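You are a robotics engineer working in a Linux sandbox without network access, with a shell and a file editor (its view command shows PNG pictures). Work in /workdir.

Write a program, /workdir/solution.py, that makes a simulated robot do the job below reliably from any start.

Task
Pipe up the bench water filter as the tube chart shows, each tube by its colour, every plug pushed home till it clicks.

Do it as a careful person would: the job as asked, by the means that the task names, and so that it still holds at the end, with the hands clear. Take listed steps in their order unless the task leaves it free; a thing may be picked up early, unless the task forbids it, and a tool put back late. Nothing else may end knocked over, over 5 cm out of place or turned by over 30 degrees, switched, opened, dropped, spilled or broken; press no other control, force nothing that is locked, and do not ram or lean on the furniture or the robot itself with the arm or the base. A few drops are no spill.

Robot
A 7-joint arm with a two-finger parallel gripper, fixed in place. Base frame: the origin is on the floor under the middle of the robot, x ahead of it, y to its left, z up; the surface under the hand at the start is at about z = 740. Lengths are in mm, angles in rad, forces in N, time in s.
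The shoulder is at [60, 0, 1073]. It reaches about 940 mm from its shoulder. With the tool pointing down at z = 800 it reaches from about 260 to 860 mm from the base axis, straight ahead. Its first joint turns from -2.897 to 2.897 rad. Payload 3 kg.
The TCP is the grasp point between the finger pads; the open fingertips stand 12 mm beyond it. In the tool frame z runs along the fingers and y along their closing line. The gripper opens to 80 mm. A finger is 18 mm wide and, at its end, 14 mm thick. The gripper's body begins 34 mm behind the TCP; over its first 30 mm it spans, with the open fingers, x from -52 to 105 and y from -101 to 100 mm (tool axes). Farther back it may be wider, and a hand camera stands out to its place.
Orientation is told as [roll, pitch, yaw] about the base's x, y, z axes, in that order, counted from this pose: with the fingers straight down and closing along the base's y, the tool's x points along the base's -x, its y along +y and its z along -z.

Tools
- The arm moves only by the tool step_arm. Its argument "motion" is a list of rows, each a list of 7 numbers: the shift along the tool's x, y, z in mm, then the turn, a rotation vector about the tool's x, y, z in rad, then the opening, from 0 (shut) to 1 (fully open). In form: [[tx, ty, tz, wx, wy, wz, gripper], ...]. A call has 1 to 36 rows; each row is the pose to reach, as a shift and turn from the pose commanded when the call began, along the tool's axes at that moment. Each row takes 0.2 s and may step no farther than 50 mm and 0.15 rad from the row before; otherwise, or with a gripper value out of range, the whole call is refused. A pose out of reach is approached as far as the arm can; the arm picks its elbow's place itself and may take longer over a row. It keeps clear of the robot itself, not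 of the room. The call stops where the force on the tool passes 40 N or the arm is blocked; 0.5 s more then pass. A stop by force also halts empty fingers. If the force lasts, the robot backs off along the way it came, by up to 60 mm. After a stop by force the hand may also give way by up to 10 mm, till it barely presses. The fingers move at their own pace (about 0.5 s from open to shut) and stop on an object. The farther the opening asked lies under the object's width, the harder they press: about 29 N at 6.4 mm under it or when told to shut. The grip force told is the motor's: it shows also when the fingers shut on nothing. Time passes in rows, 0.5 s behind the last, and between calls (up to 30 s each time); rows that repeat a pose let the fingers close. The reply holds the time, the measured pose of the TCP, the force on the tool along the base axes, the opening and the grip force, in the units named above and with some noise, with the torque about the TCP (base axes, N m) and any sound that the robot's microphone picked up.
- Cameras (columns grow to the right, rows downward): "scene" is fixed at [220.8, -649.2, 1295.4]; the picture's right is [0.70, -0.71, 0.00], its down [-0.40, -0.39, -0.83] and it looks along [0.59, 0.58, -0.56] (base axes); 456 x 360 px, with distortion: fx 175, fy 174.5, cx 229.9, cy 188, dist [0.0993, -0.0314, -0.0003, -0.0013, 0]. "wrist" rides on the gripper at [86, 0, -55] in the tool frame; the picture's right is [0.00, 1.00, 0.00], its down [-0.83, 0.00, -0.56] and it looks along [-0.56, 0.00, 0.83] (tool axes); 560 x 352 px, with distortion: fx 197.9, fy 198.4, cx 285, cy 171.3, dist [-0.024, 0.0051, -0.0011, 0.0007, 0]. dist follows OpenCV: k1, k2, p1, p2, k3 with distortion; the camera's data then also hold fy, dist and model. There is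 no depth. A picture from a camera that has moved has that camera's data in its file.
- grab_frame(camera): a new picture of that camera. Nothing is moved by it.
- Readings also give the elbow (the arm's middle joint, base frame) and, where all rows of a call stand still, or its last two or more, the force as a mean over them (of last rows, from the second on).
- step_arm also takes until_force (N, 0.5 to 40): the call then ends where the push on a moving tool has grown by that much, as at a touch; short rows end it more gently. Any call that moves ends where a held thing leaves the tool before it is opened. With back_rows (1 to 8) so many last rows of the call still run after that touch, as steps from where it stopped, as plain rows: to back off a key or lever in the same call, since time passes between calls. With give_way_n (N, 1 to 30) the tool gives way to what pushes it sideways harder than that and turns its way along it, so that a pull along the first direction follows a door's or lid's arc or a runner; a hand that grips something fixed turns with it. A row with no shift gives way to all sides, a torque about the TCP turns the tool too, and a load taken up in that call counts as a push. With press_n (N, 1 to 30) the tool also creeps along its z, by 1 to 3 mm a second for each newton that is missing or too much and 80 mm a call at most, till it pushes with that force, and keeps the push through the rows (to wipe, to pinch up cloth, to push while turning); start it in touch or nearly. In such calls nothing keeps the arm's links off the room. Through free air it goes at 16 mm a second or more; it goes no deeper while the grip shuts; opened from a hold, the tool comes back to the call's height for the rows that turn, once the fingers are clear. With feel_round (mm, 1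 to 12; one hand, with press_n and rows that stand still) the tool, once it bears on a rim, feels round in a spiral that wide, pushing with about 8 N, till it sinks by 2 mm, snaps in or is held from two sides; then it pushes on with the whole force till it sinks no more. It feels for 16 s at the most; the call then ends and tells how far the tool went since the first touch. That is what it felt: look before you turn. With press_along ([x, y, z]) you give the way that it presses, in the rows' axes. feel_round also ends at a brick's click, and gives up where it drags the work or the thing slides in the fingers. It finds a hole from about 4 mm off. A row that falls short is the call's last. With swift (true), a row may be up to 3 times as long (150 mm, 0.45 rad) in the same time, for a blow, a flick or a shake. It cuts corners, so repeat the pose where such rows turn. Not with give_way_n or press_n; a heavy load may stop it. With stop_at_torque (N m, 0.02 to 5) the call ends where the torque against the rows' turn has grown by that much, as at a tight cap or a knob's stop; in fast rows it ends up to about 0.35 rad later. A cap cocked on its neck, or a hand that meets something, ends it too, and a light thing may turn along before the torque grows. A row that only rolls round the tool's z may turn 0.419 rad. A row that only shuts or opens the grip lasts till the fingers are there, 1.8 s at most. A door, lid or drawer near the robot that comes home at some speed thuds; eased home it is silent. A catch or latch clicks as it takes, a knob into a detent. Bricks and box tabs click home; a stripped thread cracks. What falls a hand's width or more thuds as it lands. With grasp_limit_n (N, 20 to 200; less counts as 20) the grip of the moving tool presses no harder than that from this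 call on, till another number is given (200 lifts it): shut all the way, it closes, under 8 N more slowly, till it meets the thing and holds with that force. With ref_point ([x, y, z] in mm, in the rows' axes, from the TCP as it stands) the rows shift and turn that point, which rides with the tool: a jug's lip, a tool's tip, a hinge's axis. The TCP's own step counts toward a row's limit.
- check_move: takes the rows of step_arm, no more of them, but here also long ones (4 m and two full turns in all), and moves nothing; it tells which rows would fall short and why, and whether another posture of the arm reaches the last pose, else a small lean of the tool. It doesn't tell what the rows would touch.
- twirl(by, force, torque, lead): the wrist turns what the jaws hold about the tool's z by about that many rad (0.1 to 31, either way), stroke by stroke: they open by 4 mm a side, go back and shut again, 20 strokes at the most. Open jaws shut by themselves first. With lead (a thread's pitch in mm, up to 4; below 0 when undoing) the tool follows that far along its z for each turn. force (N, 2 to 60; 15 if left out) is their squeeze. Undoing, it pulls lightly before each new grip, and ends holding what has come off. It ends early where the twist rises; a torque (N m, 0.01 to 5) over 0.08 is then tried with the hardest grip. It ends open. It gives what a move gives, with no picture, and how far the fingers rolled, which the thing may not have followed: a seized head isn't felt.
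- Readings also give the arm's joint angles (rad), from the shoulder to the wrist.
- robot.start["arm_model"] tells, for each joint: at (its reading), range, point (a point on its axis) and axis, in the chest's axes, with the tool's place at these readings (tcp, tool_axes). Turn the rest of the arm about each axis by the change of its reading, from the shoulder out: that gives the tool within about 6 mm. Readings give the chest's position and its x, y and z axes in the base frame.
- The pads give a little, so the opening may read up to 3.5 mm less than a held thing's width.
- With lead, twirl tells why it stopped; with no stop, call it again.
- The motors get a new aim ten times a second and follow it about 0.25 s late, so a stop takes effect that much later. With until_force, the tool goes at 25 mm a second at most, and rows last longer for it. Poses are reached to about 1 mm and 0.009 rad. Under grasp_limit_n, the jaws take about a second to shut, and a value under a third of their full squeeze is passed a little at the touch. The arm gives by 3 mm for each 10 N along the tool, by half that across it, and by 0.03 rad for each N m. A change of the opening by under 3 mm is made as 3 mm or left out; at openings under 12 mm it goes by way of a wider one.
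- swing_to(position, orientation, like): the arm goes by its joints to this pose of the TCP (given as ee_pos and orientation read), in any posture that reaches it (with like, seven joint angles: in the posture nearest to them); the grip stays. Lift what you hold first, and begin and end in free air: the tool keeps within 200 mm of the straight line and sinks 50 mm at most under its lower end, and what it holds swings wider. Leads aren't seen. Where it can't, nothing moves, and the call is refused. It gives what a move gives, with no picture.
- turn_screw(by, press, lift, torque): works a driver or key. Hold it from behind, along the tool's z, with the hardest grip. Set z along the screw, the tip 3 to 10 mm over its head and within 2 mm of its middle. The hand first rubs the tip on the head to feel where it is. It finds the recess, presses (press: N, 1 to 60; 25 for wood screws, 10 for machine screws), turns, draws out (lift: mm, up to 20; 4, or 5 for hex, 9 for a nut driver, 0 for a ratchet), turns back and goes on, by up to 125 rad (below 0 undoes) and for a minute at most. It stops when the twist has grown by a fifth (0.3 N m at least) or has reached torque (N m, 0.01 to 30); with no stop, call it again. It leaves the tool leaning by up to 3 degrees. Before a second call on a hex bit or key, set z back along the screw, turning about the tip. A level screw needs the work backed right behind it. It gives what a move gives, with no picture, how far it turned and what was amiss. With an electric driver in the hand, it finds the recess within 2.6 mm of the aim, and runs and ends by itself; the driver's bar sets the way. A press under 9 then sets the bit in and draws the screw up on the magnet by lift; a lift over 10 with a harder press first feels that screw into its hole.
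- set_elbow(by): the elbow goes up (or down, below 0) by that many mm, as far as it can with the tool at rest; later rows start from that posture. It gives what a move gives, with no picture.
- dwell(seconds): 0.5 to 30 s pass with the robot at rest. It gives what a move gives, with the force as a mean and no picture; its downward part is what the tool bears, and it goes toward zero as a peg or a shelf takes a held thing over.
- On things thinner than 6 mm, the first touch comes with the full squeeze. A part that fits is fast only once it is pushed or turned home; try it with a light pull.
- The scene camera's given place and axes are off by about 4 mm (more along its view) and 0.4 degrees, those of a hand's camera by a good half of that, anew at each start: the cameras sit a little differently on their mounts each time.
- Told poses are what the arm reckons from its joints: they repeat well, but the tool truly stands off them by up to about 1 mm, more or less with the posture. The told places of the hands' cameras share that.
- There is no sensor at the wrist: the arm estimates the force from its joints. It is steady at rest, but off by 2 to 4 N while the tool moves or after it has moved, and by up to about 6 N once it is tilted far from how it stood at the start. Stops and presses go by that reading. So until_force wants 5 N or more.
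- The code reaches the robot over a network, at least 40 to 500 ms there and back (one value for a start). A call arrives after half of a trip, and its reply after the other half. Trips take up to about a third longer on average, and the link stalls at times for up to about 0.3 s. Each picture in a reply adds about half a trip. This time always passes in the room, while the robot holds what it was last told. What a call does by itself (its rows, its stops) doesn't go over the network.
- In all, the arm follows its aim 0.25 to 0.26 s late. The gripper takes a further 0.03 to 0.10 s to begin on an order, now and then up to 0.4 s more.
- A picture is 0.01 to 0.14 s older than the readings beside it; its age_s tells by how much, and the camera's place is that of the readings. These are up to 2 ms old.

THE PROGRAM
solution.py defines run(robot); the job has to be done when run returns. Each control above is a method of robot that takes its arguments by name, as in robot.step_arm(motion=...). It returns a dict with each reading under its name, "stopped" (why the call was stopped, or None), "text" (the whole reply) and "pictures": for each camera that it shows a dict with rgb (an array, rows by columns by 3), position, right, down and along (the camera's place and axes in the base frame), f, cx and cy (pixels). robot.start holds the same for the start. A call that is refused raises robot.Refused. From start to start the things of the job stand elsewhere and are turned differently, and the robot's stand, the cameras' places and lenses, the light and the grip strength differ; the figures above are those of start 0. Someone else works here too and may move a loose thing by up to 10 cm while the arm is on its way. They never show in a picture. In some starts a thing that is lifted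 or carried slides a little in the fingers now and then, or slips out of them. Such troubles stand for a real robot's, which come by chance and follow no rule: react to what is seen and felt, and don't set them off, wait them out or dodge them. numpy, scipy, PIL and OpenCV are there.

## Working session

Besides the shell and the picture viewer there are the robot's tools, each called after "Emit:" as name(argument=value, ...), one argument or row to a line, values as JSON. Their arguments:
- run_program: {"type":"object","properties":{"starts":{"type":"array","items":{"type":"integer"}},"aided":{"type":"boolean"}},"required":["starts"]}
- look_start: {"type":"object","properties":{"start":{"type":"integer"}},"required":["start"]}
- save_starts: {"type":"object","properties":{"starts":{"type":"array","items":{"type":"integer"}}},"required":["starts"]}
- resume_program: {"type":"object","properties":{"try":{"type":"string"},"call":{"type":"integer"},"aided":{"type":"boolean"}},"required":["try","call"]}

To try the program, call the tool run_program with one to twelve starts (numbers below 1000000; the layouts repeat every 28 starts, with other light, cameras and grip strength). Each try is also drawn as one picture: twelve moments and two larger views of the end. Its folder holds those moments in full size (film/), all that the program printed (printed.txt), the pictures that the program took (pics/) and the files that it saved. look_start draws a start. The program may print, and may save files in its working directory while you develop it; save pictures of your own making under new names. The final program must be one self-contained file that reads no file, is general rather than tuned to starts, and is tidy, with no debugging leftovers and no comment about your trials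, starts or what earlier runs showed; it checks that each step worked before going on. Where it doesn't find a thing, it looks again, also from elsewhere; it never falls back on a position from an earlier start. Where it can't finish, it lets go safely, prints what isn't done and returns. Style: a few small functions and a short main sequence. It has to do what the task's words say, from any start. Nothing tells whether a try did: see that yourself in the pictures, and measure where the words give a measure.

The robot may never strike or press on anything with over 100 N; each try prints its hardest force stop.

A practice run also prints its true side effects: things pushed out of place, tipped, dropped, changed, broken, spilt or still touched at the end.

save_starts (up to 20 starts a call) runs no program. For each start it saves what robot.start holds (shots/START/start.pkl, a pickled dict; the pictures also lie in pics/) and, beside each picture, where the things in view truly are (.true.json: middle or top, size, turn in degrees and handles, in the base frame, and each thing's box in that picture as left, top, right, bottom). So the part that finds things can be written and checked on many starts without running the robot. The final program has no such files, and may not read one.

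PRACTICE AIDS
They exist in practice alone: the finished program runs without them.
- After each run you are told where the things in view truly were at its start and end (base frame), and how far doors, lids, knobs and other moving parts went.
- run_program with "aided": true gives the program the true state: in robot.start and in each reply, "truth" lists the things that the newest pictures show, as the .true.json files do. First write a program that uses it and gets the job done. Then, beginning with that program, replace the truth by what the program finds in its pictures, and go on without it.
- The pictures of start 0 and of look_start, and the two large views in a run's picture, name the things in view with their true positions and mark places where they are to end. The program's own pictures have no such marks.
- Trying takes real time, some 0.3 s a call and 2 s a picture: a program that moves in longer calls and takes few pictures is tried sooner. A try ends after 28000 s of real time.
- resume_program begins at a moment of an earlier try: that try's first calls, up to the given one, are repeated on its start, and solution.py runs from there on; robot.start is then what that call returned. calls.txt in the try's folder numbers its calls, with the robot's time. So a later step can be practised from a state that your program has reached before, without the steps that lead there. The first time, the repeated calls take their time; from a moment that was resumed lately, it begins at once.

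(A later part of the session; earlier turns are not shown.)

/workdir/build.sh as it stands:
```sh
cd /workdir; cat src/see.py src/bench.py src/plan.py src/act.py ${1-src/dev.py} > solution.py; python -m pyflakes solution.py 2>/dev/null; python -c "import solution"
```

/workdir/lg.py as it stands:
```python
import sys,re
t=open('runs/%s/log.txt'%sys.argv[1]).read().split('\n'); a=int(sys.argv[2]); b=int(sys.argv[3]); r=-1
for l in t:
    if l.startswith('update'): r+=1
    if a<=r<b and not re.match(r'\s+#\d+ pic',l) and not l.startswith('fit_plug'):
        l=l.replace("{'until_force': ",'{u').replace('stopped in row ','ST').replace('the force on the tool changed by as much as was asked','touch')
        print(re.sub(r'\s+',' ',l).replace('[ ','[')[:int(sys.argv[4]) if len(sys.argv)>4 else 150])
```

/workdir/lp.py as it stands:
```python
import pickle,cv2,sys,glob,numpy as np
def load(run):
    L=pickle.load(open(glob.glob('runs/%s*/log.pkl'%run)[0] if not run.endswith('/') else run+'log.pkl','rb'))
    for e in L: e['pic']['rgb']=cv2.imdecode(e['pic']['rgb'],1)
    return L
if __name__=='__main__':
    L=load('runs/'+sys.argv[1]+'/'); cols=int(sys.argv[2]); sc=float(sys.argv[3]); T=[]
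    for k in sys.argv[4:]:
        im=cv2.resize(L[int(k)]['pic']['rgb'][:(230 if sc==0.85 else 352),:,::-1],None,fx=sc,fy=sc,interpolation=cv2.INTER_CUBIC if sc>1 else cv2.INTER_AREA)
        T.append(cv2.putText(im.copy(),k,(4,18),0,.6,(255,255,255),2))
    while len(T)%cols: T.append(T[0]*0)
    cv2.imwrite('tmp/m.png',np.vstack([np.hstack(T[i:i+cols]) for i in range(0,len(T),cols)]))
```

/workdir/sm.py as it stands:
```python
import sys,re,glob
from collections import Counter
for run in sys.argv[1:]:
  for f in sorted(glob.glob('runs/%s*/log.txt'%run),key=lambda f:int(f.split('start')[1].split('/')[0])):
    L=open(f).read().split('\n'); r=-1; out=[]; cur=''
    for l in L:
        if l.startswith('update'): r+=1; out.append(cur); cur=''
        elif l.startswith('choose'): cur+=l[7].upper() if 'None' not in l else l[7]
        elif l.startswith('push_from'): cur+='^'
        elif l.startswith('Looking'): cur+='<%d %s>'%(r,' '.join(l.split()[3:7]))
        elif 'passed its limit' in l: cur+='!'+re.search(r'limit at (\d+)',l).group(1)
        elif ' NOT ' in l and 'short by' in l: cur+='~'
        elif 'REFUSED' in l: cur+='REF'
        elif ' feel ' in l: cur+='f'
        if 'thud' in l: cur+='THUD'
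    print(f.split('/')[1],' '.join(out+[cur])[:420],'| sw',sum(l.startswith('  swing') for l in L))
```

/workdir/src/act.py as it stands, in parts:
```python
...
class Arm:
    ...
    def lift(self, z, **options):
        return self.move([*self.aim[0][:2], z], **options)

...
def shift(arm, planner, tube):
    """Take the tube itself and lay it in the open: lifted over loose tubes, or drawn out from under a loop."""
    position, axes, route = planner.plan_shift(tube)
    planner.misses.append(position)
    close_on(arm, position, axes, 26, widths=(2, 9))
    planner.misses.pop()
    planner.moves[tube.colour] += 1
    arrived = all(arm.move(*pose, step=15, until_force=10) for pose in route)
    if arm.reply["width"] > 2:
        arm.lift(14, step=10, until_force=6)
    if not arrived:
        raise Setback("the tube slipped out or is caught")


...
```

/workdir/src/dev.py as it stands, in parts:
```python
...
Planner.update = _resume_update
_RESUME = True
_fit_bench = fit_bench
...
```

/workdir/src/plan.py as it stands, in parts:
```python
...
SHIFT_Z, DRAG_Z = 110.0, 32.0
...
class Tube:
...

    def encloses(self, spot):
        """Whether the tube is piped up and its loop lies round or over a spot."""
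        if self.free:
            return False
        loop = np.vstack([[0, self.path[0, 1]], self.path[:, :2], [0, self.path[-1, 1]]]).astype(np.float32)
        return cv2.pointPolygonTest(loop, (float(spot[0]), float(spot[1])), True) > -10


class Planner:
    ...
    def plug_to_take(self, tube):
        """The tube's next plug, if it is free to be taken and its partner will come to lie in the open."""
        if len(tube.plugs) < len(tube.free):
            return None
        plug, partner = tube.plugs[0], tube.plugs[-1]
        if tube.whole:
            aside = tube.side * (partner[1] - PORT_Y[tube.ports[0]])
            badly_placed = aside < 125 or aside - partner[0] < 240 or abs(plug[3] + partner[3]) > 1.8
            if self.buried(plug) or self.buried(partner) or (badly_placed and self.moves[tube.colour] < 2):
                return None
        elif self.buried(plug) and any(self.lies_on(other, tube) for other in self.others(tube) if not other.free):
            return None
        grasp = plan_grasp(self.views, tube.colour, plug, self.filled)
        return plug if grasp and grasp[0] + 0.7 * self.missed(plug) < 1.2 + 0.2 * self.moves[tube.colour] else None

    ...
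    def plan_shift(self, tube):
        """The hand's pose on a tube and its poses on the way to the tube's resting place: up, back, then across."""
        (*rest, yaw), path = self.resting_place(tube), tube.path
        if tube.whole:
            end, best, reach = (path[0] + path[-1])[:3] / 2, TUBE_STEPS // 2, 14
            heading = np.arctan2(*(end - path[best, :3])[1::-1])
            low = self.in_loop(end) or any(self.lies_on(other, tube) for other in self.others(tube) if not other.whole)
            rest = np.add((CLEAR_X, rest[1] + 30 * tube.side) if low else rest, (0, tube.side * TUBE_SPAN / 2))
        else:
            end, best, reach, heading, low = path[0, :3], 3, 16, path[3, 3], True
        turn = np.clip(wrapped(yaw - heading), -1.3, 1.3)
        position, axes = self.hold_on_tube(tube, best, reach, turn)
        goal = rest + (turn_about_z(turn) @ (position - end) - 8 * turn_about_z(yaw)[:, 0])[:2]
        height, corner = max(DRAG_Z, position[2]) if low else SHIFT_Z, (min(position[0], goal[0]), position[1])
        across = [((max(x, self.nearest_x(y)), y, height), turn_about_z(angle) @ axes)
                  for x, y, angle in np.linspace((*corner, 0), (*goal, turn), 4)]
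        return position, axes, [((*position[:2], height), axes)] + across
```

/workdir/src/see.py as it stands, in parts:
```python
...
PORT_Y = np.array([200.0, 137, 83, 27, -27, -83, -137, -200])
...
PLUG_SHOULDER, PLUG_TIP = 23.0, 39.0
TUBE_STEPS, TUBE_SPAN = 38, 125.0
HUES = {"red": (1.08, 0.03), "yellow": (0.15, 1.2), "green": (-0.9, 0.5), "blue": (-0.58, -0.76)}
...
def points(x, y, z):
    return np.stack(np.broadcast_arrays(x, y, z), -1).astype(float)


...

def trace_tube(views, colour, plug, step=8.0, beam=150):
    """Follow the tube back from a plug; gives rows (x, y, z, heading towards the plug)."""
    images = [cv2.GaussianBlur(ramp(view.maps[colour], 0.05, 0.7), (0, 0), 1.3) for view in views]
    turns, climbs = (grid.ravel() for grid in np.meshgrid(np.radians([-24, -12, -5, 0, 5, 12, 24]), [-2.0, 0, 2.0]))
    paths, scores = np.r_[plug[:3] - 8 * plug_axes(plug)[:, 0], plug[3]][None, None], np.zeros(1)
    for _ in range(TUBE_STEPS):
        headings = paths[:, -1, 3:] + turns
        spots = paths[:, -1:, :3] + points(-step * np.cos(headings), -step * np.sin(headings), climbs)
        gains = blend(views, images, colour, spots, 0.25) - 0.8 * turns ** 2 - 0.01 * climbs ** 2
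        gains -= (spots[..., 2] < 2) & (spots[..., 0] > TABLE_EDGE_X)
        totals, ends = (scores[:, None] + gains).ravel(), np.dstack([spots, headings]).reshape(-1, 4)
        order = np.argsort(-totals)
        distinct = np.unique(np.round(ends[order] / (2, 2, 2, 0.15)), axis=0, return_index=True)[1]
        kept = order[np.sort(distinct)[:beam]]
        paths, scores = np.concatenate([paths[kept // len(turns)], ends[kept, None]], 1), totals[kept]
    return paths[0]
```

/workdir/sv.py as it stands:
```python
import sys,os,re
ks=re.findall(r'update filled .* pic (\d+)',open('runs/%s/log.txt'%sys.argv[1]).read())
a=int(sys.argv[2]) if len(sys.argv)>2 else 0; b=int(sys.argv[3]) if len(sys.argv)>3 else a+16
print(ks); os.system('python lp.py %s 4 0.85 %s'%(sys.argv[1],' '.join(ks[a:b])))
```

```bash
cd /workdir && python lg.py 028_start19 0 4 150 | cut -c1-170; python sv.py 028_start19 0 16
```

```text
update filled [1, 2, 3, 4, 5] pic 8 r(under y) (-64,102,9,-0.1 B) | b (-125,-182,9,-0.1) (-139,-292,9,-0.1)
choose red(None)
plan_shift ([-166.75 104.64 13.5 ], [-195.25 103.85 32. ], 0.322, 1.284)
 #28 t495 to [-166.8 104.6 17.5] at [-167.1 102.9 17.2] F [0.1 -1.1 -0.6] w 26.3 0.1 {u6} 
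 #29 t496 to [-166.8 104.6 13.5] at [-167.1 103.1 13.5] F [0.1 -0.9 -0.4] w 26.3 0.1 {u6} 
 #30 t498 to [-166.8 104.6 13.5] at [-167.1 103.5 13.4] F [0.5 -1.2 -0.5] w 5.2 30.2 
 #31 t500 to [-166.8 104.6 32. ] at [-167.1 103.5 31.9] F [1.6 -0.5 0.2] w 5.2 31.0 {u10} 
 #32 t501 to [-195.2 104.6 32. ] at [-194.7 103.3 32. ] F [4.5 -1.4 0.9] w 5.2 30.1 {u10} 
 #33 t503 to [-195.2 104.4 32. ] at [-195.4 103. 31.5] F [1.5 -0.8 0.5] w 5.2 29.8 {u10} 
 #34 t504 to [-195.2 104.1 32. ] at [-195.4 102.9 31.8] F [1.3 -1.7 0.5] w 5.2 30.0 {u10} 
 #35 t505 to [-195.2 103.8 32. ] at [-195.9 102.9 31.8] F [0.8 -0.9 0.4] w 5.2 29.8 {u10} 
 #36 t507 to [-195.2 103.8 14. ] at [-195.7 101.9 13.5] F [0.5 -0.8 0.8] w 5.2 30.1 {u6} 
shift ok
 #38 t513 to [-196.7 103.8 115. ] at [-197.3 102.4 114.3] F [0.6 0.1 -1.2] w 30.0 0.5 {u8} 
 swing 2.5s [0.1 -0.1 0.9 2.3 0.1 1. 0.2] [1. -0.1 0. 2.3 0. 1. 0.3] [0. -0. 0.] 
update filled [1, 2, 3, 4, 5] pic 11 r(under y) | b (-125,-182,9,-0.1) (-139,-291,9,-0.1)
choose red(None)
plan_shift ([-159.56 104.79 14. ], [-236.6 118.01 32. ], 1.361, 2.661)
 #48 t533 to [-159.6 104.8 18. ] at [-159. 105.3 17.3] F [0.9 0.4 0.9] w 25.9 0.1 {u6} 
 #49 t534 to [-159.6 104.8 14. ] at [-158.9 105.3 13.7] F [0.9 0.2 1.3] w 25.9 0.0 {u6} 
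 #50 t536 to [-159.6 104.8 14. ] at [-158.9 105.3 13.7] F [1. 0.1 1.2] w 5.2 30.1 
 #51 t538 to [-159.6 104.8 32. ] at [-159.7 105.5 31.7] F [1.7 -0.9 1.3] w 5.2 29.8 {u10} 
 #52 t540 to [-236.6 104.8 32. ] at [-194.5 104.1 32.6] F [6.6 -2.2 1.3] w 5.2 30.2 {u10} ST4: touch 
 #53 t542 to [-196.1 104.1 14. ] at [-194.5 104.4 14. ] F [9.3 -3.8 2.2] w 5.5 29.7 {u6} 
SETBACK in shift the tube slipped out or is caught
Looking again: the tube slipped out or is caught
 #55 t549 to [-195.5 104.1 115. ] at [-195.2 105. 113.1] F [0.9 -0.8 -0.7] w 30.3 0.0 {u8} 
update filled [1, 2, 3, 4, 5] pic 14 r(under y) | b (-125,-182,9,-0.1) (-139,-291,9,-0.1)
choose red(None)
plan_shift ([-164.64 99.05 14. ], [-264.96 129.32 32. ], 1.187, 2.487)
 #64 t566 to [-164.6 99. 18. ] at [-165.2 100.5 16.6] F [1.3 -0.8 0.4] w 26.3 0.1 {u6} 
 #65 t568 to [-164.6 99. 14. ] at [-165.1 100.6 12.8] F [1.5 -0.6 0.9] w 26.3 0.1 {u6} ST4: touch 
 #67 t570 to [-165.1 100.6 13.8] at [-165.2 100.6 13.9] F [1.1 -0.8 0.5] w 5.2 29.9 
 #68 t572 to [-164.6 99. 32. ] at [-165.3 99.3 31.4] F [0.7 -0.3 -0.6] w 5.2 30.3 {u10} 
 #69 t574 to [-265. 99. 32.] at [-195.8 96.8 33.5] F [7.8 -2.1 0.7] w 5.2 30.4 {u10} ST3: touch 
 #70 t576 to [-197.8 96.8 14. ] at [-195.1 97.8 13.9] F [10. -3.4 2.4] w 5.2 30.4 {u6} 
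SETBACK in shift the tube slipped out or is caught
Looking again: the tube slipped out or is caught
 #71 t577 to [-196.1 96.8 14. ] at [-197.4 98.3 12.9] F [2.8 -0.8 1.1] w 25.5 0.0 ST2: the force on the tool passed its limit at 58 N (the readi 
 #72 t582 to [-197.4 98.3 115. ] at [-198.4 97.6 114.4] F [0.6 -0.6 0.6] w 30.3 0.0 {u8} 
update filled [1, 2, 3, 4, 5] pic 17 r(under gy) | b (-125,-182,9,-0.1) (-139,-291,9,-0.1)
choose red(None)
plan_shift ([-166.2 95.01 16. ], [-212.09 99.67 32. ], 1.414, 2.714)
 #81 t599 to [-166.2 95. 20. ] at [-165.8 94.9 20. ] F [1.1 -0.8 0.5] w 26.6 0.0 {u6} 
 #82 t601 to [-166.2 95. 16. ] at [-166.1 95.4 16. ] F [0.9 -0.1 0.5] w 26.6 0.1 {u6} 
 #83 t602 to [-166.2 95. 16. ] at [-166.1 95.4 16.1] F [1.3 -0.1 0.6] w 5.2 30.3 
 #84 t604 to [-166.2 95. 32. ] at [-167. 95.2 31.9] F [1.3 -0.5 -0.5] w 5.2 29.8 {u10} 
 #85 t606 to [-212.1 95. 32. ] at [-188.8 93.2 32.8] F [6.9 -2.4 0.4] w 5.2 29.7 {u10} ST4: touch 
 #86 t608 to [-190.6 93.2 14. ] at [-187.8 93.7 14.6] F [8.8 -3.3 2.2] w 5.2 30.2 {u6} 
SETBACK in shift the tube slipped out or is caught
Looking again: the tube slipped out or is caught
 #88 t614 to [-188.8 93.2 115. ] at [-189.2 94.5 114.4] F [1.6 -1.2 -0.2] w 30.3 0.0 {u8} 
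['8', '11', '14', '17', '20', '23', '26', '29', '32', '35', '38', '41', '44', '47', '52', '57', '61', '66']
```

View /workdir/tmp/m.png

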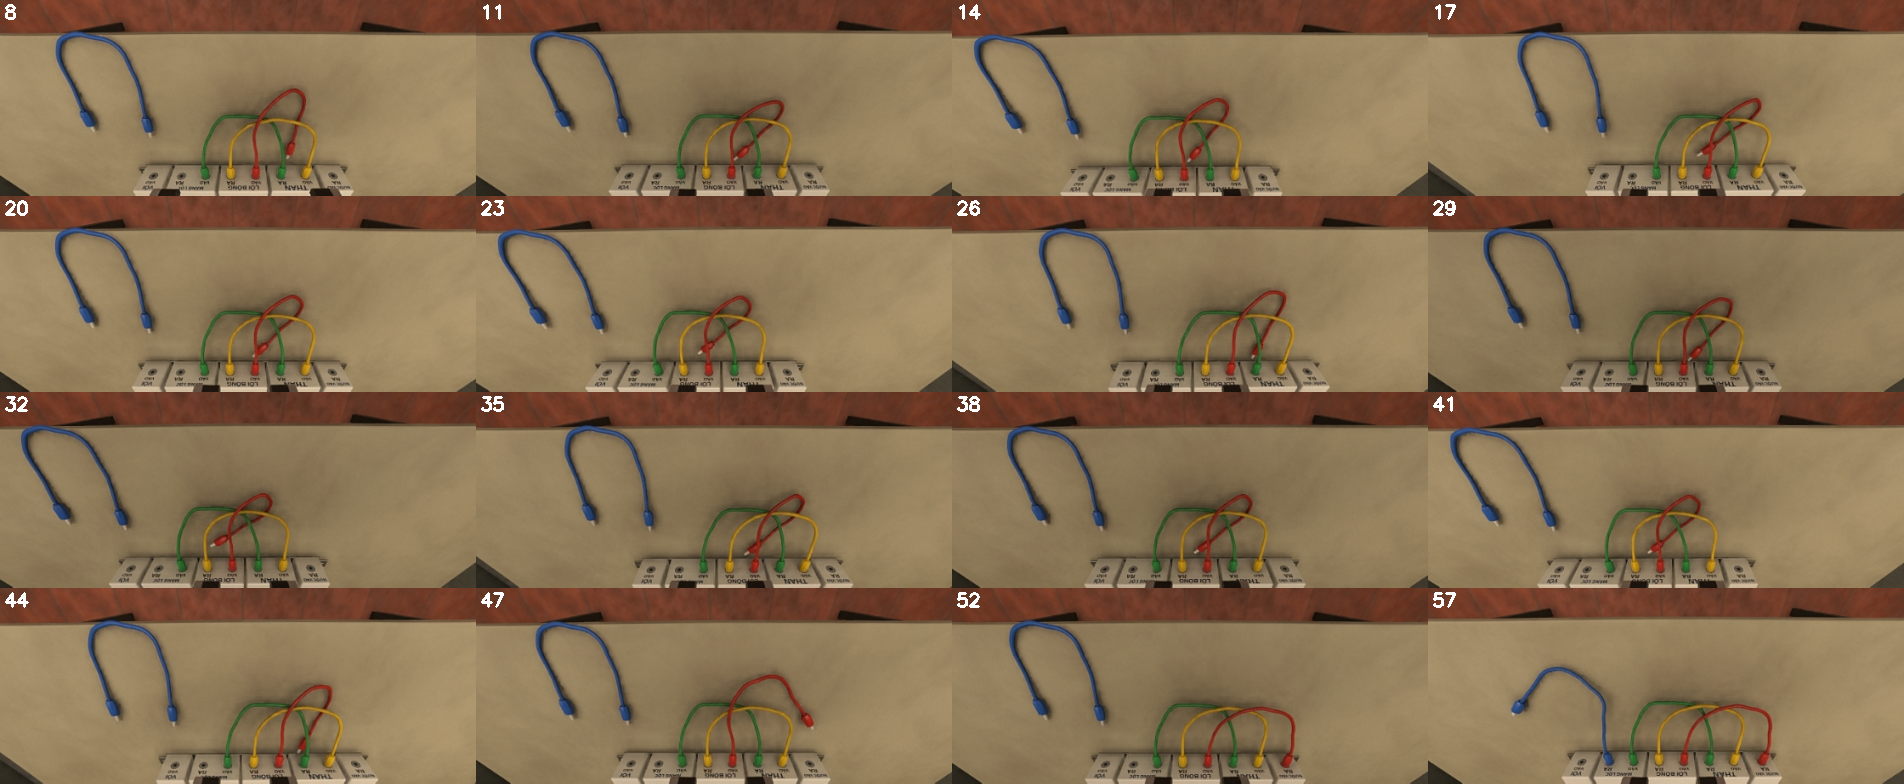

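```bash
cd /workdir && grep -H "passed its limit" runs/01[4-9]*/log.txt runs/02*/log.txt | sed -E "s/runs.//; s/.log.txt: +/ /; s/the force on the tool passed its limit//; s/\(the readi.*//; s/stopped in row/ST/; s/ +/ /g" | cut -c1-170
```

```text
017_start0 #164 t273 to [-84.7 -11.5 115. ] at [-85.9 -10.5 99.6] F [ 5.8 8.4 -17.2] w 35.5 5.4 ST 1: at 55 N 
017_start0 #165 t274 to [-130. -200. 260.] at [-87.5 -15.8 99.1] F [ 8.1 9.8 -15.5] w 37.0 7.1 ST 2: at 57 N 
017_start0 #167 t275 to [-87.5 -15.8 115. ] at [-86.2 -11.1 102.1] F [ 6.2 5.6 -13. ] w 42.5 4.2 ST 1: at 45 N 
017_start0 #168 t276 to [-230. 50. 220.] at [-95.4 -5.4 100.7] F [ 10.9 6.8 -18.2] w 32.0 6.0 ST 2: at 51 N 
017_start0 #170 t277 to [-95.4 -5.4 115. ] at [-95. -4.5 104.4] F [ 9.4 6.3 -16.9] w 35.2 5.8 ST 1: at 46 N 
017_start0 #171 t278 to [-130. 300. 260.] at [-100.4 47.2 123.4] F [ 10.2 -4.9 -18.3] w 30.0 0.3 ST 4: at 50 N 
017_start1 #540 t975 to [-130. -250. 260.] at [-134.6 -225.6 230.1] F [ 0.4 -1.8 1.9] w 29.9 0.0 ST 7: at 58 N 
018_start0 #136 t250 to [-26. 137. 43.] at [-43. 137.2 43.1] F [-3.5 0. 1.4] w 8.8 0.1 {'until_force': 36} ST 10: at 40 N (the read 
018_start1 #88 t178 to [-202.7 -14.3 13.5] at [-202.2 -13.9 13.1] F [-1.7 -1.6 1.2] w 4.8 44.7 ST 1: at 57 N 
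018_start1 #124 t256 to [-26. -27.5 39.3] at [-43.3 -27.7 37.7] F [-7.4 -0.1 3.1] w 8.2 0.5 {'until_force': 38} ST 6: at 43 N 
018_start1 #143 t292 to [-26. -27.2 39.2] at [-42.7 -26.9 36.3] F [-7.4 -0.6 1.7] w 8.2 0.2 {'until_force': 38} ST 6: at 44 N 
018_start1 #160 t326 to [-26. -27.4 41.9] at [-42.6 -27.2 41.4] F [-6.2 -0.7 4.6] w 8.5 0.5 {'until_force': 38} ST 7: at 45 N 
018_start1 #162 t329 to [-26. -27.2 41.4] at [-39.8 -27.4 39.4] F [-5.9 -0.9 2.2] w 8.5 0.0 {'until_force': 38} ST 6: at 56 N 
018_start1 #278 t575 to [ -26. -137.3 39.4] at [ -44.3 -137.8 36.9] F [-6.4 -0.2 2.6] w 8.2 0.5 {'until_force': 38} ST 7: at 46 N 
018_start1 #280 t577 to [ -26. -137.8 36.9] at [ -44.3 -138.4 35.9] F [-5.4 -0.8 2.4] w 8.2 0.1 {'until_force': 38} ST 6: at 40 N 
018_start1 #297 t610 to [ -26. -137.3 39.6] at [ -43.8 -137.8 38.2] F [-6.1 -0.7 3.8] w 8.5 0.5 {'until_force': 38} ST 7: at 43 N 
018_start1 #299 t613 to [ -26. -137.8 38.2] at [ -43.6 -138.2 36.9] F [-6.6 0.4 3.2] w 8.5 0.8 {'until_force': 38} ST 6: at 47 N 
018_start1 #342 t700 to [ -26. -200.5 41.2] at [ -43.6 -200.8 41.1] F [-6.4 -0.3 4.2] w 5.4 18.6 {'until_force': 38} ST 7: at 43 N 
018_start1 #344 t703 to [ -26. -200.8 41.1] at [ -42.6 -201.5 38.7] F [-8.1 0.5 4.9] w 7.1 0.8 {'until_force': 38} ST 6: at 47 N 
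018_start1 #361 t736 to [ -26. -200.3 41.4] at [ -41.8 -200.7 41. ] F [-6.5 -1.6 3.6] w 5.1 19.0 {'until_force': 38} ST 7: at 44 N 
018_start1 #363 t738 to [ -26. -200.7 41. ] at [ -41.7 -200.6 40.8] F [-7.6 -0.4 4.8] w 5.1 18.8 {'until_force': 38} ST 5: at 44 N 
018_start2 #217 t448 to [-26. 199.4 41. ] at [-40.8 200.1 38.6] F [-4.2 0.8 4.5] w 8.9 0.3 {'until_force': 38} ST 7: at 45 N 
018_start2 #219 t451 to [-26. 200.1 38.6] at [-39.6 200.6 37.1] F [-5. 0.6 2.5] w 8.9 0.0 {'until_force': 38} ST 5: at 46 N 
018_start2 #236 t486 to [-26. 199.9 40.4] at [-38.2 200.3 39.6] F [-4.5 -0.9 3. ] w 7.4 0.0 {'until_force': 38} ST 6: at 42 N 
018_start2 #285 t581 to [ -26. -201.5 40.5] at [ -40.1 -202.2 39. ] F [-2.6 4.3 1.5] w 9.1 1.4 {'until_force': 38} ST 7: at 45 N 
018_start2 #304 t618 to [ -26. -200.2 41.6] at [ -39.8 -200.6 40.5] F [-3. 1.4 4.5] w 7.7 0.4 {'until_force': 38} ST 7: at 43 N 
018_start3 #112 t246 to [-26. -83.6 41.9] at [-41.7 -83.8 40.5] F [-4.7 1.8 0.8] w 9.0 1.0 {'until_force': 38} ST 7: at 43 N 
018_start3 #114 t249 to [-26. -83.8 40.5] at [-41.5 -84. 40. ] F [-4.4 2.5 2.1] w 9.1 0.9 {'until_force': 38} ST 5: at 43 N 
018_start3 #131 t287 to [-26. -82.2 40.3] at [-39.8 -82.4 39.2] F [ 0.4 0.8 -0.2] w 7.8 0.2 {'until_force': 38} ST 7: at 41 N 
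018_start3 #263 t556 to [ -26. -199.4 41. ] at [ -39.6 -200.3 40.7] F [-5.7 2.3 0.7] w 9.2 0.3 {'until_force': 36} ST 10: at 42 N (the read snap 
019_start1 #58 t114 to [-26. 83. 43.] at [-43.6 82.5 41.2] F [-6.1 0.7 3.1] w 8.2 0.1 {'until_force': 36} ST 8: at 42 N 
019_start1 #60 t117 to [-26. 83. 43.] at [-43.4 82.8 41.2] F [-5.6 -2.9 2.5] w 8.2 0.0 {'until_force': 38} ST 8: at 44 N 
019_start2 #138 t285 to [-128.7 132.2 15. ] at [-128.3 132.6 14.8] F [0.5 0.6 1.5] w 32.4 0.1 {'until_force': 6} ST 8: at 40 N 
019_start2 #148 t303 to [-16.5 -26.4 46.2] at [-11. -27.2 48.5] F [-0.8 1.4 2.2] w 30.2 0.1 ST 2: at 40 N 
019_start2 #169 t345 to [-16.1 137.7 45.4] at [-10.3 137. 48.9] F [-0.1 1. 2.1] w 30.2 0.0 ST 2: at 66 N 
019_start2 #213 t435 to [-16.8 27.5 45.9] at [-10.4 26.4 49.6] F [-0.9 1.8 2.2] w 30.2 0.0 ST 2: at 53 N 
019_start2 #234 t475 to [-16. 200.6 45.4] at [-10.2 200. 48.6] F [-1.8 1. 5.9] w 30.2 0.3 ST 2: at 40 N 
022_start19 #115 t249 to [-123.6 -72.6 15. ] at [-123.3 -73.2 14.7] F [0.8 0.5 1.1] w 15.5 29.5 ST 1: at 40 N 
022_start19 #507 t1030 to [-166.9 99.6 13.5] at [-167.9 99.3 13.1] F [0.5 0.1 0.1] w 5.2 30.4 ST 1: at 40 N 
028_start19 #71 t577 to [-196.1 96.8 14. ] at [-197.4 98.3 12.9] F [ 2.8 -0.8 1.1] w 25.5 0.0 ST 2: at 58 N 
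```

```bash
cd /workdir && python - <<'E'
p=open('src/plan.py').read()
p=p.replace('''    def encloses(self, spot):''','''    def leashed(self, hold, goal):
        """How near to the goal a hold on the tube can come without a pull on the plug that is home."""
        anchor = np.array([-31, PORT_Y[self.ports].sum() - PORT_Y[self.free[0]]])
        length = TUBE_STEP * (TUBE_STEPS - np.linalg.norm(self.path[:, :3] - hold, axis=1).argmin())
        return anchor + (goal - anchor) * min(1, 0.92 * length / np.linalg.norm(goal - anchor))

    def encloses(self, spot):''')
p=p.replace('''        height, corner = max(DRAG_Z, position[2]) if low else SHIFT_Z, (min(position[0], goal[0]), position[1])
''','''        if tube.whole:
            corner = min(position[0], goal[0]), position[1]
        else:
            corner, goal = position[:2], tube.leashed(position, goal)
        height = max(DRAG_Z, position[2]) if low else SHIFT_Z
''')
open('src/plan.py','w').write(p)
s=open('src/see.py').read()
s=s.replace("TUBE_STEPS, TUBE_SPAN = 38, 125.0","TUBE_STEP, TUBE_STEPS, TUBE_SPAN = 8.0, 38, 125.0")
s=s.replace("def trace_tube(views, colour, plug, step=8.0, beam=150):","def trace_tube(views, colour, plug, beam=150):")
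s=s.replace("points(-step * np.cos(headings), -step * np.sin(headings), climbs)","points(-TUBE_STEP * np.cos(headings), -TUBE_STEP * np.sin(headings), climbs)")
open('src/see.py','w').write(s)
a=open('src/act.py').read()
a=a.replace("arm.lift(14, step=10, until_force=6)","arm.lift(17, step=10, until_force=6)")
open('src/act.py','w').write(a)
E
sh build.sh; grep -n "grab_frame" runs/028_start19/calls.txt | sed -n '50,66p' | tr '\n' ';' | cut -c1-700
```

```text
220:220 473.1 s grab_frame;223:223 478.0 s grab_frame;225:225 480.8 s grab_frame;227:227 483.4 s grab_frame;229:229 486.1 s grab_frame;245:245 518.5 s grab_frame;247:247 521.1 s grab_frame;249:249 523.7 s grab_frame;261:261 552.2 s grab_frame;263:263 554.8 s grab_frame;265:265 557.4 s grab_frame;278:278 584.8 s grab_frame;280:280 587.4 s grab_frame;282:282 590.0 s grab_frame;294:294 617.0 s grab_frame;296:296 619.6 s grab_frame;298:298 622.2 s grab_frame;
```

Emit:
resume_program(
  try="022_start19",
  call=204,
  aided=true,
)

```text
start 19: the program ran to its end; ended at 736 s after 154 calls; force stops 0; side effects: none; picture: runs/029_start19/film.png
truly, at the start (base frame, mm): red tube middle [293.0, 224.0, 743.0]; red tube plug middle [373.0, 298.0, 748.0], turned -17.0 degrees; yellow tube middle [322.0, 362.0, 745.0]; yellow tube plug middle [385.0, 447.0, 748.0], turned -65.0 degrees; yellow tube plug middle [431.0, 347.0, 748.0], turned -65.0 degrees; green tube middle [477.0, 126.0, 744.0]; green tube plug middle [477.0, 235.0, 748.0], turned -31.0 degrees; green tube plug middle [572.0, 179.0, 748.0], turned -30.0 degrees; blue tube middle [563.0, 29.0, 744.0]; blue tube plug middle [604.0, 131.0, 748.0], turned -52.0 degrees; blue tube plug middle [671.0, 44.0, 748.0],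 turned -52.0 degrees
truly, at the end (base frame, mm): red tube middle [401.0, 353.0, 771.0]; red tube plug middle [404.0, 474.0, 780.0], turned -45.0 degrees; red tube plug middle [526.0, 352.0, 780.0], turned -45.0 degrees; yellow tube middle [442.0, 312.0, 769.0]; yellow tube plug middle [448.0, 430.0, 780.0], turned -44.0 degrees; yellow tube plug middle [564.0, 314.0, 780.0], turned -46.0 degrees; green tube middle [482.0, 271.0, 764.0]; green tube plug middle [487.0, 392.0, 780.0], turned -45.0 degrees; green tube plug middle [604.0, 274.0, 780.0], turned -46.0 degrees; blue tube middle [597.0, 147.0, 769.0]; blue tube plug middle [642.0, 236.0, 780.0], turned -45.0 degrees; blue tube plug middle [687.0, 192.0, 780.0], turned -45.0 degrees
All eight plugs have clicked home. | setbacks 0 shifts 3 behind 0
```

```bash
cd /workdir && python sm.py 029; grep -E "^(update|plan_shift|SETBACK)" runs/029_start19/log.txt | cut -c1-80 | head -14
```

```text
029_start19  r r r R Bf B  | sw 8
update filled [1, 2, 3, 4, 5] pic 8 r(under y) (-64,102,9,-0.1 B) | b (-125,-182
plan_shift ([-167.26  104.38   13.5 ], [-194.69  103.22   32.  ], 0.320, 1.284)
update filled [1, 2, 3, 4, 5] pic 11 r(under y) (-81,139,10,0.4) | b (-125,-182,
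plan_shift ([-164.11  110.38   13.5 ], [-207.86  132.77   32.  ], 0.370, 1.063)
update filled [1, 2, 3, 4, 5] pic 14 r(under y) (-47,110,9,-0.1 B) | b (-125,-18
plan_shift ([-163.35  107.08   13.5 ], [-192.36   98.86   32.  ], 0.620, 1.920)
update filled [1, 2, 3, 4, 5] pic 17 r (-100,158,10,0.6) | b (-125,-182,9,-0.1) 
update filled [0, 1, 2, 3, 4, 5] pic 22 b (-125,-182,9,-0.1) (-139,-291,9,-0.1)
update filled [0, 1, 2, 3, 4, 5, 6] pic 27 b (-120,-288,9,-0.8)
update filled [0, 1, 2, 3, 4, 5, 6, 7] pic 32 
```

Emit:
resume_program(
  try="028_start19",
  call=298,
  aided=true,
)

```text
start 19: the program ran to its end; ended at 963 s after 186 calls; force stops 1, the hardest at 58 N; side effects: none; picture: runs/030_start19/film.png
truly, at the start (base frame, mm): red tube middle [293.0, 224.0, 743.0]; red tube plug middle [373.0, 298.0, 748.0], turned -17.0 degrees; yellow tube middle [322.0, 362.0, 745.0]; yellow tube plug middle [385.0, 447.0, 748.0], turned -65.0 degrees; yellow tube plug middle [431.0, 347.0, 748.0], turned -65.0 degrees; green tube middle [477.0, 126.0, 744.0]; green tube plug middle [477.0, 235.0, 748.0], turned -31.0 degrees; green tube plug middle [572.0, 179.0, 748.0], turned -30.0 degrees; blue tube middle [563.0, 29.0, 744.0]; blue tube plug middle [604.0, 131.0, 748.0], turned -52.0 degrees; blue tube plug middle [671.0, 44.0, 748.0], turned -52.0 degrees
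truly, at the end (base frame, mm): red tube middle [400.0, 354.0, 772.0]; red tube plug middle [404.0, 474.0, 780.0], turned -45.0 degrees; red tube plug middle [526.0, 352.0, 780.0], turned -46.0 degrees; yellow tube middle [442.0, 311.0, 770.0]; yellow tube plug middle [448.0, 430.0, 780.0], turned -44.0 degrees; yellow tube plug middle [564.0, 314.0, 780.0], turned -46.0 degrees; green tube middle [482.0, 270.0, 767.0]; green tube plug middle [487.0, 392.0, 780.0], turned -44.0 degrees; green tube plug middle [604.0, 274.0, 780.0], turned -46.0 degrees; blue tube middle [597.0, 147.0, 769.0]; blue tube plug middle [642.0, 236.0, 780.0], turned -45.0 degrees; blue tube plug middle [687.0, 192.0, 780.0], turned -45.0 degrees
All eight plugs have clicked home. | setbacks 1 shifts 4 behind 0
```

```bash
cd /workdir && python sm.py 030; grep -E "^(update|plan_shift|SETBACK)" runs/030_start19/log.txt | cut -c1-80 | head -14; sed -i 's/^_RESUME = True/_RESUME = False/' src/dev.py; sh build.sh
```

```text
030_start19  r R<1 lies under the fingers> r r r R B B  | sw 10
update filled [1, 2, 3, 4, 5] pic 8 r(under y)  | b (-125,-182,9,-0.1) (-139,-29
plan_shift ([-164.55   92.79   18.  ], [-183.49   81.44   32.  ], 1.187, 2.487)
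update filled [1, 2, 3, 4, 5] pic 11 r (-80,150,10,0.3) | b (-125,-182,9,-0.1) (
SETBACK in pick something lies under the fingers
update filled [1, 2, 3, 4, 5] pic 15 r(under y) (-80,150,9,0.3) | b (-125,-182,8
plan_shift ([-155.75  126.63   13.5 ], [-207.8   142.16   32.  ], 0.232, 0.975)
update filled [1, 2, 3, 4, 5] pic 18 r (-77,141,10,0.3) | b (-125,-182,8,-0.1) (
plan_shift ([-162.01  120.11   13.5 ], [-207.38  133.58   32.  ], 0.254, 1.313)
update filled [1, 2, 3, 4, 5] pic 21 r (-83,144,10,0.3) | b (-125,-182,8,-0.1) (
plan_shift ([-159.07  120.63   13.5 ], [-188.78  128.88   32.  ], 0.221, 0.725)
update filled [1, 2, 3, 4, 5] pic 24 r (-109,170,10,0.7) | b (-125,-182,8,-0.1) 
update filled [0, 1, 2, 3, 4, 5] pic 29 b (-125,-182,8,-0.1) (-139,-291,9,-0.1)
update filled [0, 1, 2, 3, 4, 5, 6] pic 34 b (-115,-285,9,-0.8)
update filled [0, 1, 2, 3, 4, 5, 6, 7] pic 39 
```

```bash
cd /workdir && grep -n "^_RESUME" solution.py && grep -c "passed its limit" runs/030_start19/log.txt; wc -l solution.py; ls runs | tail -3
```

```text
996:_RESUME = False
0
1000 solution.py
028_start19
029_start19
030_start19
```

Emit:
run_program(
  starts=[20,21,22,23,24,25,26,27],
  aided=true,
)

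```text
start 20: the program ran to its end; ended at 608 s after 289 calls; force stops 0; side effects: none; picture: runs/031_start20/film.png
truly, at the start (base frame, mm): red tube middle [243.0, 393.0, 744.0]; red tube plug middle [313.0, 477.0, 748.0], turned -70.0 degrees; red tube plug middle [350.0, 374.0, 748.0], turned -70.0 degrees; yellow tube middle [410.0, 157.0, 746.0]; yellow tube plug middle [481.0, 227.0, 748.0], turned -76.0 degrees; yellow tube plug middle [510.0, 166.0, 748.0], turned -55.0 degrees; green tube middle [404.0, 176.0, 744.0]; green tube plug middle [414.0, 286.0, 748.0], turned -36.0 degrees; green tube plug middle [510.0, 217.0, 748.0], turned -40.0 degrees; blue tube middle [597.0, 28.0, 744.0]; blue tube plug middle [671.0, 109.0, 748.0], turned -72.0 degrees; blue tube plug middle [704.0, 5.0, 748.0], turned -72.0 degrees
truly, at the end (base frame, mm): red tube middle [438.0, 315.0, 772.0]; red tube plug middle [439.0, 439.0, 780.0], turned -45.0 degrees; red tube plug middle [561.0, 317.0, 780.0], turned -45.0 degrees; yellow tube middle [478.0, 273.0, 770.0]; yellow tube plug middle [484.0, 394.0, 780.0], turned -44.0 degrees; yellow tube plug middle [600.0, 279.0, 780.0], turned -45.0 degrees; green tube middle [517.0, 235.0, 768.0]; green tube plug middle [522.0, 356.0, 780.0], turned -45.0 degrees; green tube plug middle [639.0, 239.0, 780.0], turned -45.0 degrees; blue tube middle [632.0, 112.0, 770.0]; blue tube plug middle [677.0, 201.0, 780.0], turned -45.0 degrees; blue tube plug middle [722.0, 156.0, 780.0], turned -45.0 degrees
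All eight plugs have clicked home. | setbacks 0 shifts 4 behind 0

start 21: the program ran to its end; ended at 554 s after 253 calls; force stops 0; side effects: none; picture: runs/031_start21/film.png
truly, at the start (base frame, mm): red tube middle [392.0, 60.0, 745.0]; red tube plug middle [471.0, 142.0, 748.0], turned -72.0 degrees; red tube plug middle [495.0, 24.0, 749.0], turned -78.0 degrees; yellow tube middle [498.0, 26.0, 744.0]; yellow tube plug middle [591.0, 81.0, 748.0], turned -91.0 degrees; yellow tube plug middle [595.0, -30.0, 748.0], turned -91.0 degrees; green tube middle [457.0, -107.0, 744.0]; green tube plug middle [560.0, -69.0, 748.0], turned -100.0 degrees; green tube plug middle [541.0, -177.0, 748.0], turned -100.0 degrees; blue tube middle [462.0, -374.0, 744.0]; blue tube plug middle [515.0, -278.0, 748.0], turned -59.0 degrees; blue tube plug middle [571.0, -373.0, 748.0], turned -59.0 degrees
truly, at the end (base frame, mm): red tube middle [532.0, 63.0, 773.0]; red tube plug middle [621.0, 150.0, 780.0], turned -90.0 degrees; red tube plug middle [621.0, -23.0, 780.0], turned -91.0 degrees; yellow tube middle [531.0, 5.0, 770.0]; yellow tube plug middle [621.0, 87.0, 780.0], turned -90.0 degrees; yellow tube plug middle [621.0, -77.0, 780.0], turned -90.0 degrees; green tube middle [532.0, -50.0, 768.0]; green tube plug middle [621.0, 33.0, 780.0], turned -90.0 degrees; green tube plug middle [621.0, -133.0, 780.0], turned -90.0 degrees; blue tube middle [526.0, -218.0, 770.0]; blue tube plug middle [621.0, -187.0, 780.0], turned -91.0 degrees; blue tube plug middle [621.0, -250.0, 780.0], turned -90.0 degrees
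All eight plugs have clicked home. | setbacks 0 shifts 2 behind 0

start 22: the program ran to its end; ended at 609 s after 305 calls; force stops 0; side effects: none; picture: runs/031_start22/film.png
truly, at the start (base frame, mm): red tube middle [362.0, 129.0, 745.0]; red tube plug middle [480.0, 166.0, 748.0], turned -100.0 degrees; red tube plug middle [410.0, 18.0, 749.0], turned -127.0 degrees; yellow tube middle [414.0, 21.0, 744.0]; yellow tube plug middle [480.0, 111.0, 748.0], turned -67.0 degrees; yellow tube plug middle [526.0, -7.0, 748.0], turned -76.0 degrees; green tube middle [409.0, -117.0, 744.0]; green tube plug middle [502.0, -60.0, 748.0], turned -89.0 degrees; green tube plug middle [505.0, -170.0, 748.0], turned -89.0 degrees; blue tube middle [514.0, -358.0, 744.0]; blue tube plug middle [589.0, -278.0, 748.0], turned -73.0 degrees; blue tube plug middle [620.0, -383.0, 748.0], turned -73.0 degrees
truly, at the end (base frame, mm): red tube middle [532.0, 63.0, 772.0]; red tube plug middle [621.0, 150.0, 780.0], turned -90.0 degrees; red tube plug middle [621.0, -23.0, 780.0], turned -90.0 degrees; yellow tube middle [531.0, 6.0, 770.0]; yellow tube plug middle [621.0, 87.0, 780.0], turned -90.0 degrees; yellow tube plug middle [621.0, -77.0, 780.0], turned -91.0 degrees; green tube middle [532.0, -50.0, 768.0]; green tube plug middle [621.0, 33.0, 780.0], turned -89.0 degrees; green tube plug middle [621.0, -133.0, 780.0], turned -90.0 degrees; blue tube middle [526.0, -218.0, 769.0]; blue tube plug middle [621.0, -187.0, 780.0], turned -90.0 degrees; blue tube plug middle [621.0, -250.0, 780.0], turned -90.0 degrees
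All eight plugs have clicked home. | setbacks 1 shifts 4 behind 0

start 23: the program ran to its end; ended at 558 s after 269 calls; force stops 0; side effects: none; picture: runs/031_start23/film.png
truly, at the start (base frame, mm): red tube middle [301.0, 447.0, 744.0]; red tube plug middle [304.0, 556.0, 748.0], turned -32.0 degrees; red tube plug middle [397.0, 498.0, 748.0], turned -32.0 degrees; yellow tube middle [400.0, 320.0, 744.0]; yellow tube plug middle [428.0, 426.0, 748.0], turned -46.0 degrees; yellow tube plug middle [505.0, 347.0, 748.0], turned -45.0 degrees; green tube middle [520.0, 199.0, 744.0]; green tube plug middle [548.0, 305.0, 748.0], turned -45.0 degrees; green tube plug middle [626.0, 227.0, 748.0], turned -45.0 degrees; blue tube middle [671.0, 54.0, 744.0]; blue tube plug middle [648.0, 161.0, 748.0], turned -18.0 degrees; blue tube plug middle [752.0, 127.0, 748.0], turned -18.0 degrees
truly, at the end (base frame, mm): red tube middle [438.0, 386.0, 773.0]; red tube plug middle [439.0, 510.0, 780.0], turned -45.0 degrees; red tube plug middle [561.0, 388.0, 780.0], turned -45.0 degrees; yellow tube middle [478.0, 344.0, 770.0]; yellow tube plug middle [484.0, 465.0, 780.0], turned -45.0 degrees; yellow tube plug middle [599.0, 349.0, 780.0], turned -46.0 degrees; green tube middle [517.0, 306.0, 767.0]; green tube plug middle [522.0, 427.0, 780.0], turned -45.0 degrees; green tube plug middle [639.0, 310.0, 780.0], turned -45.0 degrees; blue tube middle [632.0, 183.0, 770.0]; blue tube plug middle [677.0, 272.0, 780.0], turned -46.0 degrees; blue tube plug middle [722.0, 227.0, 780.0], turned -45.0 degrees
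All eight plugs have clicked home. | setbacks 0 shifts 3 behind 0

start 24: the program ran to its end; ended at 629 s after 302 calls; force stops 0; side effects: none; picture: runs/031_start24/film.png
truly, at the start (base frame, mm): red tube middle [254.0, 529.0, 744.0]; red tube plug middle [317.0, 618.0, 748.0], turned -66.0 degrees; red tube plug middle [363.0, 518.0, 748.0], turned -66.0 degrees; yellow tube middle [391.0, 376.0, 744.0]; yellow tube plug middle [420.0, 481.0, 748.0], turned -46.0 degrees; yellow tube plug middle [497.0, 403.0, 748.0], turned -46.0 degrees; green tube middle [468.0, 269.0, 744.0]; green tube plug middle [513.0, 368.0, 748.0], turned -55.0 degrees; green tube plug middle [577.0, 278.0, 748.0], turned -55.0 degrees; blue tube middle [624.0, 195.0, 744.0]; blue tube plug middle [677.0, 292.0, 748.0], turned -59.0 degrees; blue tube plug middle [734.0, 198.0, 748.0], turned -59.0 degrees
truly, at the end (base frame, mm): red tube middle [438.0, 456.0, 773.0]; red tube plug middle [439.0, 580.0, 780.0], turned -45.0 degrees; red tube plug middle [561.0, 458.0, 780.0], turned -45.0 degrees; yellow tube middle [478.0, 415.0, 770.0]; yellow tube plug middle [484.0, 536.0, 780.0], turned -45.0 degrees; yellow tube plug middle [600.0, 420.0, 780.0], turned -45.0 degrees; green tube middle [517.0, 376.0, 767.0]; green tube plug middle [522.0, 498.0, 780.0], turned -45.0 degrees; green tube plug middle [639.0, 380.0, 780.0], turned -45.0 degrees; blue tube middle [632.0, 253.0, 770.0]; blue tube plug middle [677.0, 342.0, 780.0], turned -45.0 degrees; blue tube plug middle [722.0, 297.0, 780.0], turned -45.0 degrees
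All eight plugs have clicked home. | setbacks 0 shifts 5 behind 0

start 25: the program ran to its end; ended at 823 s after 406 calls; force stops 0; side effects: filter yellow tube a on the floor; filter yellow tube b on the floor; filter green tube a on the floor; filter green tube b on the floor; picture: runs/031_start25/film.png
truly, at the start (base frame, mm): red tube middle [240.0, 266.0, 744.0]; red tube plug middle [195.0, 365.0, 748.0], turned -6.0 degrees; red tube plug middle [305.0, 354.0, 748.0], turned -6.0 degrees; yellow tube middle [371.0, 137.0, 744.0]; yellow tube plug middle [403.0, 240.0, 748.0], turned -46.0 degrees; yellow tube plug middle [467.0, 175.0, 748.0], turned -37.0 degrees; green tube middle [412.0, 165.0, 746.0]; green tube plug middle [515.0, 224.0, 748.0], turned -89.0 degrees; green tube plug middle [495.0, 81.0, 749.0], turned -105.0 degrees; blue tube middle [569.0, 21.0, 744.0]; blue tube plug middle [647.0, 98.0, 748.0], turned -76.0 degrees; blue tube plug middle [675.0, -9.0, 748.0], turned -76.0 degrees
truly, at the end (base frame, mm): red tube middle [63.0, 448.0, 744.0]; red tube plug middle [64.0, 564.0, 748.0], turned -33.0 degrees; red tube plug middle [183.0, 472.0, 748.0], turned -51.0 degrees; green tube middle [415.0, -72.0, 5.0]; green tube plug middle [316.0, -147.0, 8.0], turned 158.0 degrees; blue tube middle [562.0, -43.0, 744.0]; blue tube plug middle [578.0, 68.0, 748.0], turned -36.0 degrees; blue tube plug middle [659.0, -3.0, 748.0], turned -35.0 degrees
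Not home: red (port 1 from the left), yellow (port 2 from the left), green (port 3 from the left), red (port 4 from the left), yellow (port 5 from the left), green (port 6 from the left), blue (port 7 from the left), blue (port 8 from the left) | setbacks 26 shifts 16 behind 0

start 26: the program ran to its end; ended at 646 s after 283 calls; force stops 0; side effects: none; picture: runs/031_start26/film.png
truly, at the start (base frame, mm): red tube middle [249.0, 402.0, 744.0]; red tube plug middle [357.0, 392.0, 748.0], turned -65.0 degrees; yellow tube middle [401.0, 291.0, 746.0]; yellow tube plug middle [434.0, 393.0, 748.0], turned -48.0 degrees; yellow tube plug middle [503.0, 323.0, 749.0], turned -42.0 degrees; green tube middle [463.0, 297.0, 744.0]; green tube plug middle [497.0, 402.0, 748.0], turned -48.0 degrees; green tube plug middle [570.0, 320.0, 748.0], turned -48.0 degrees; blue tube middle [562.0, 166.0, 744.0]; blue tube plug middle [624.0, 256.0, 748.0], turned -65.0 degrees; blue tube plug middle [671.0, 156.0, 748.0], turned -65.0 degrees
truly, at the end (base frame, mm): red tube middle [367.0, 456.0, 773.0]; red tube plug middle [368.0, 581.0, 780.0], turned -45.0 degrees; red tube plug middle [491.0, 458.0, 780.0], turned -45.0 degrees; yellow tube middle [407.0, 415.0, 770.0]; yellow tube plug middle [413.0, 536.0, 780.0], turned -45.0 degrees; yellow tube plug middle [529.0, 420.0, 780.0], turned -46.0 degrees; green tube middle [446.0, 376.0, 768.0]; green tube plug middle [451.0, 498.0, 780.0], turned -45.0 degrees; green tube plug middle [568.0, 381.0, 780.0], turned -45.0 degrees; blue tube middle [562.0, 253.0, 769.0]; blue tube plug middle [607.0, 342.0, 780.0], turned -45.0 degrees; blue tube plug middle [651.0, 298.0, 780.0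], turned -45.0 degrees
All eight plugs have clicked home. | setbacks 1 shifts 3 behind 0

start 27: the program ran to its end; ended at 613 s after 285 calls; force stops 0; side effects: none; picture: runs/031_start27/film.png
truly, at the start (base frame, mm): red tube middle [227.0, 418.0, 744.0]; red tube plug middle [261.0, 522.0, 748.0], turned -48.0 degrees; red tube plug middle [334.0, 440.0, 748.0], turned -48.0 degrees; yellow tube middle [382.0, 373.0, 744.0]; yellow tube plug middle [408.0, 480.0, 748.0], turned -44.0 degrees; yellow tube plug middle [487.0, 404.0, 748.0], turned -44.0 degrees; green tube middle [349.0, 318.0, 746.0]; green tube plug middle [422.0, 397.0, 749.0], turned -73.0 degrees; green tube plug middle [455.0, 298.0, 748.0], turned -71.0 degrees; blue tube middle [584.0, 172.0, 744.0]; blue tube plug middle [586.0, 282.0, 748.0], turned -31.0 degrees; blue tube plug middle [680.0, 224.0, 748.0], turned -31.0 degrees
truly, at the end (base frame, mm): red tube middle [402.0, 421.0, 773.0]; red tube plug middle [404.0, 545.0, 780.0], turned -45.0 degrees; red tube plug middle [526.0, 423.0, 780.0], turned -46.0 degrees; yellow tube middle [442.0, 380.0, 770.0]; yellow tube plug middle [448.0, 501.0, 780.0], turned -45.0 degrees; yellow tube plug middle [564.0, 385.0, 780.0], turned -46.0 degrees; green tube middle [482.0, 341.0, 767.0]; green tube plug middle [486.0, 462.0, 780.0], turned -45.0 degrees; green tube plug middle [604.0, 345.0, 780.0], turned -45.0 degrees; blue tube middle [596.0, 218.0, 771.0]; blue tube plug middle [642.0, 307.0, 780.0], turned -46.0 degrees; blue tube plug middle [686.0, 262.0, 780.0], turned -45.0 degrees
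All eight plugs have clicked home. | setbacks 0 shifts 4 behind 0
```

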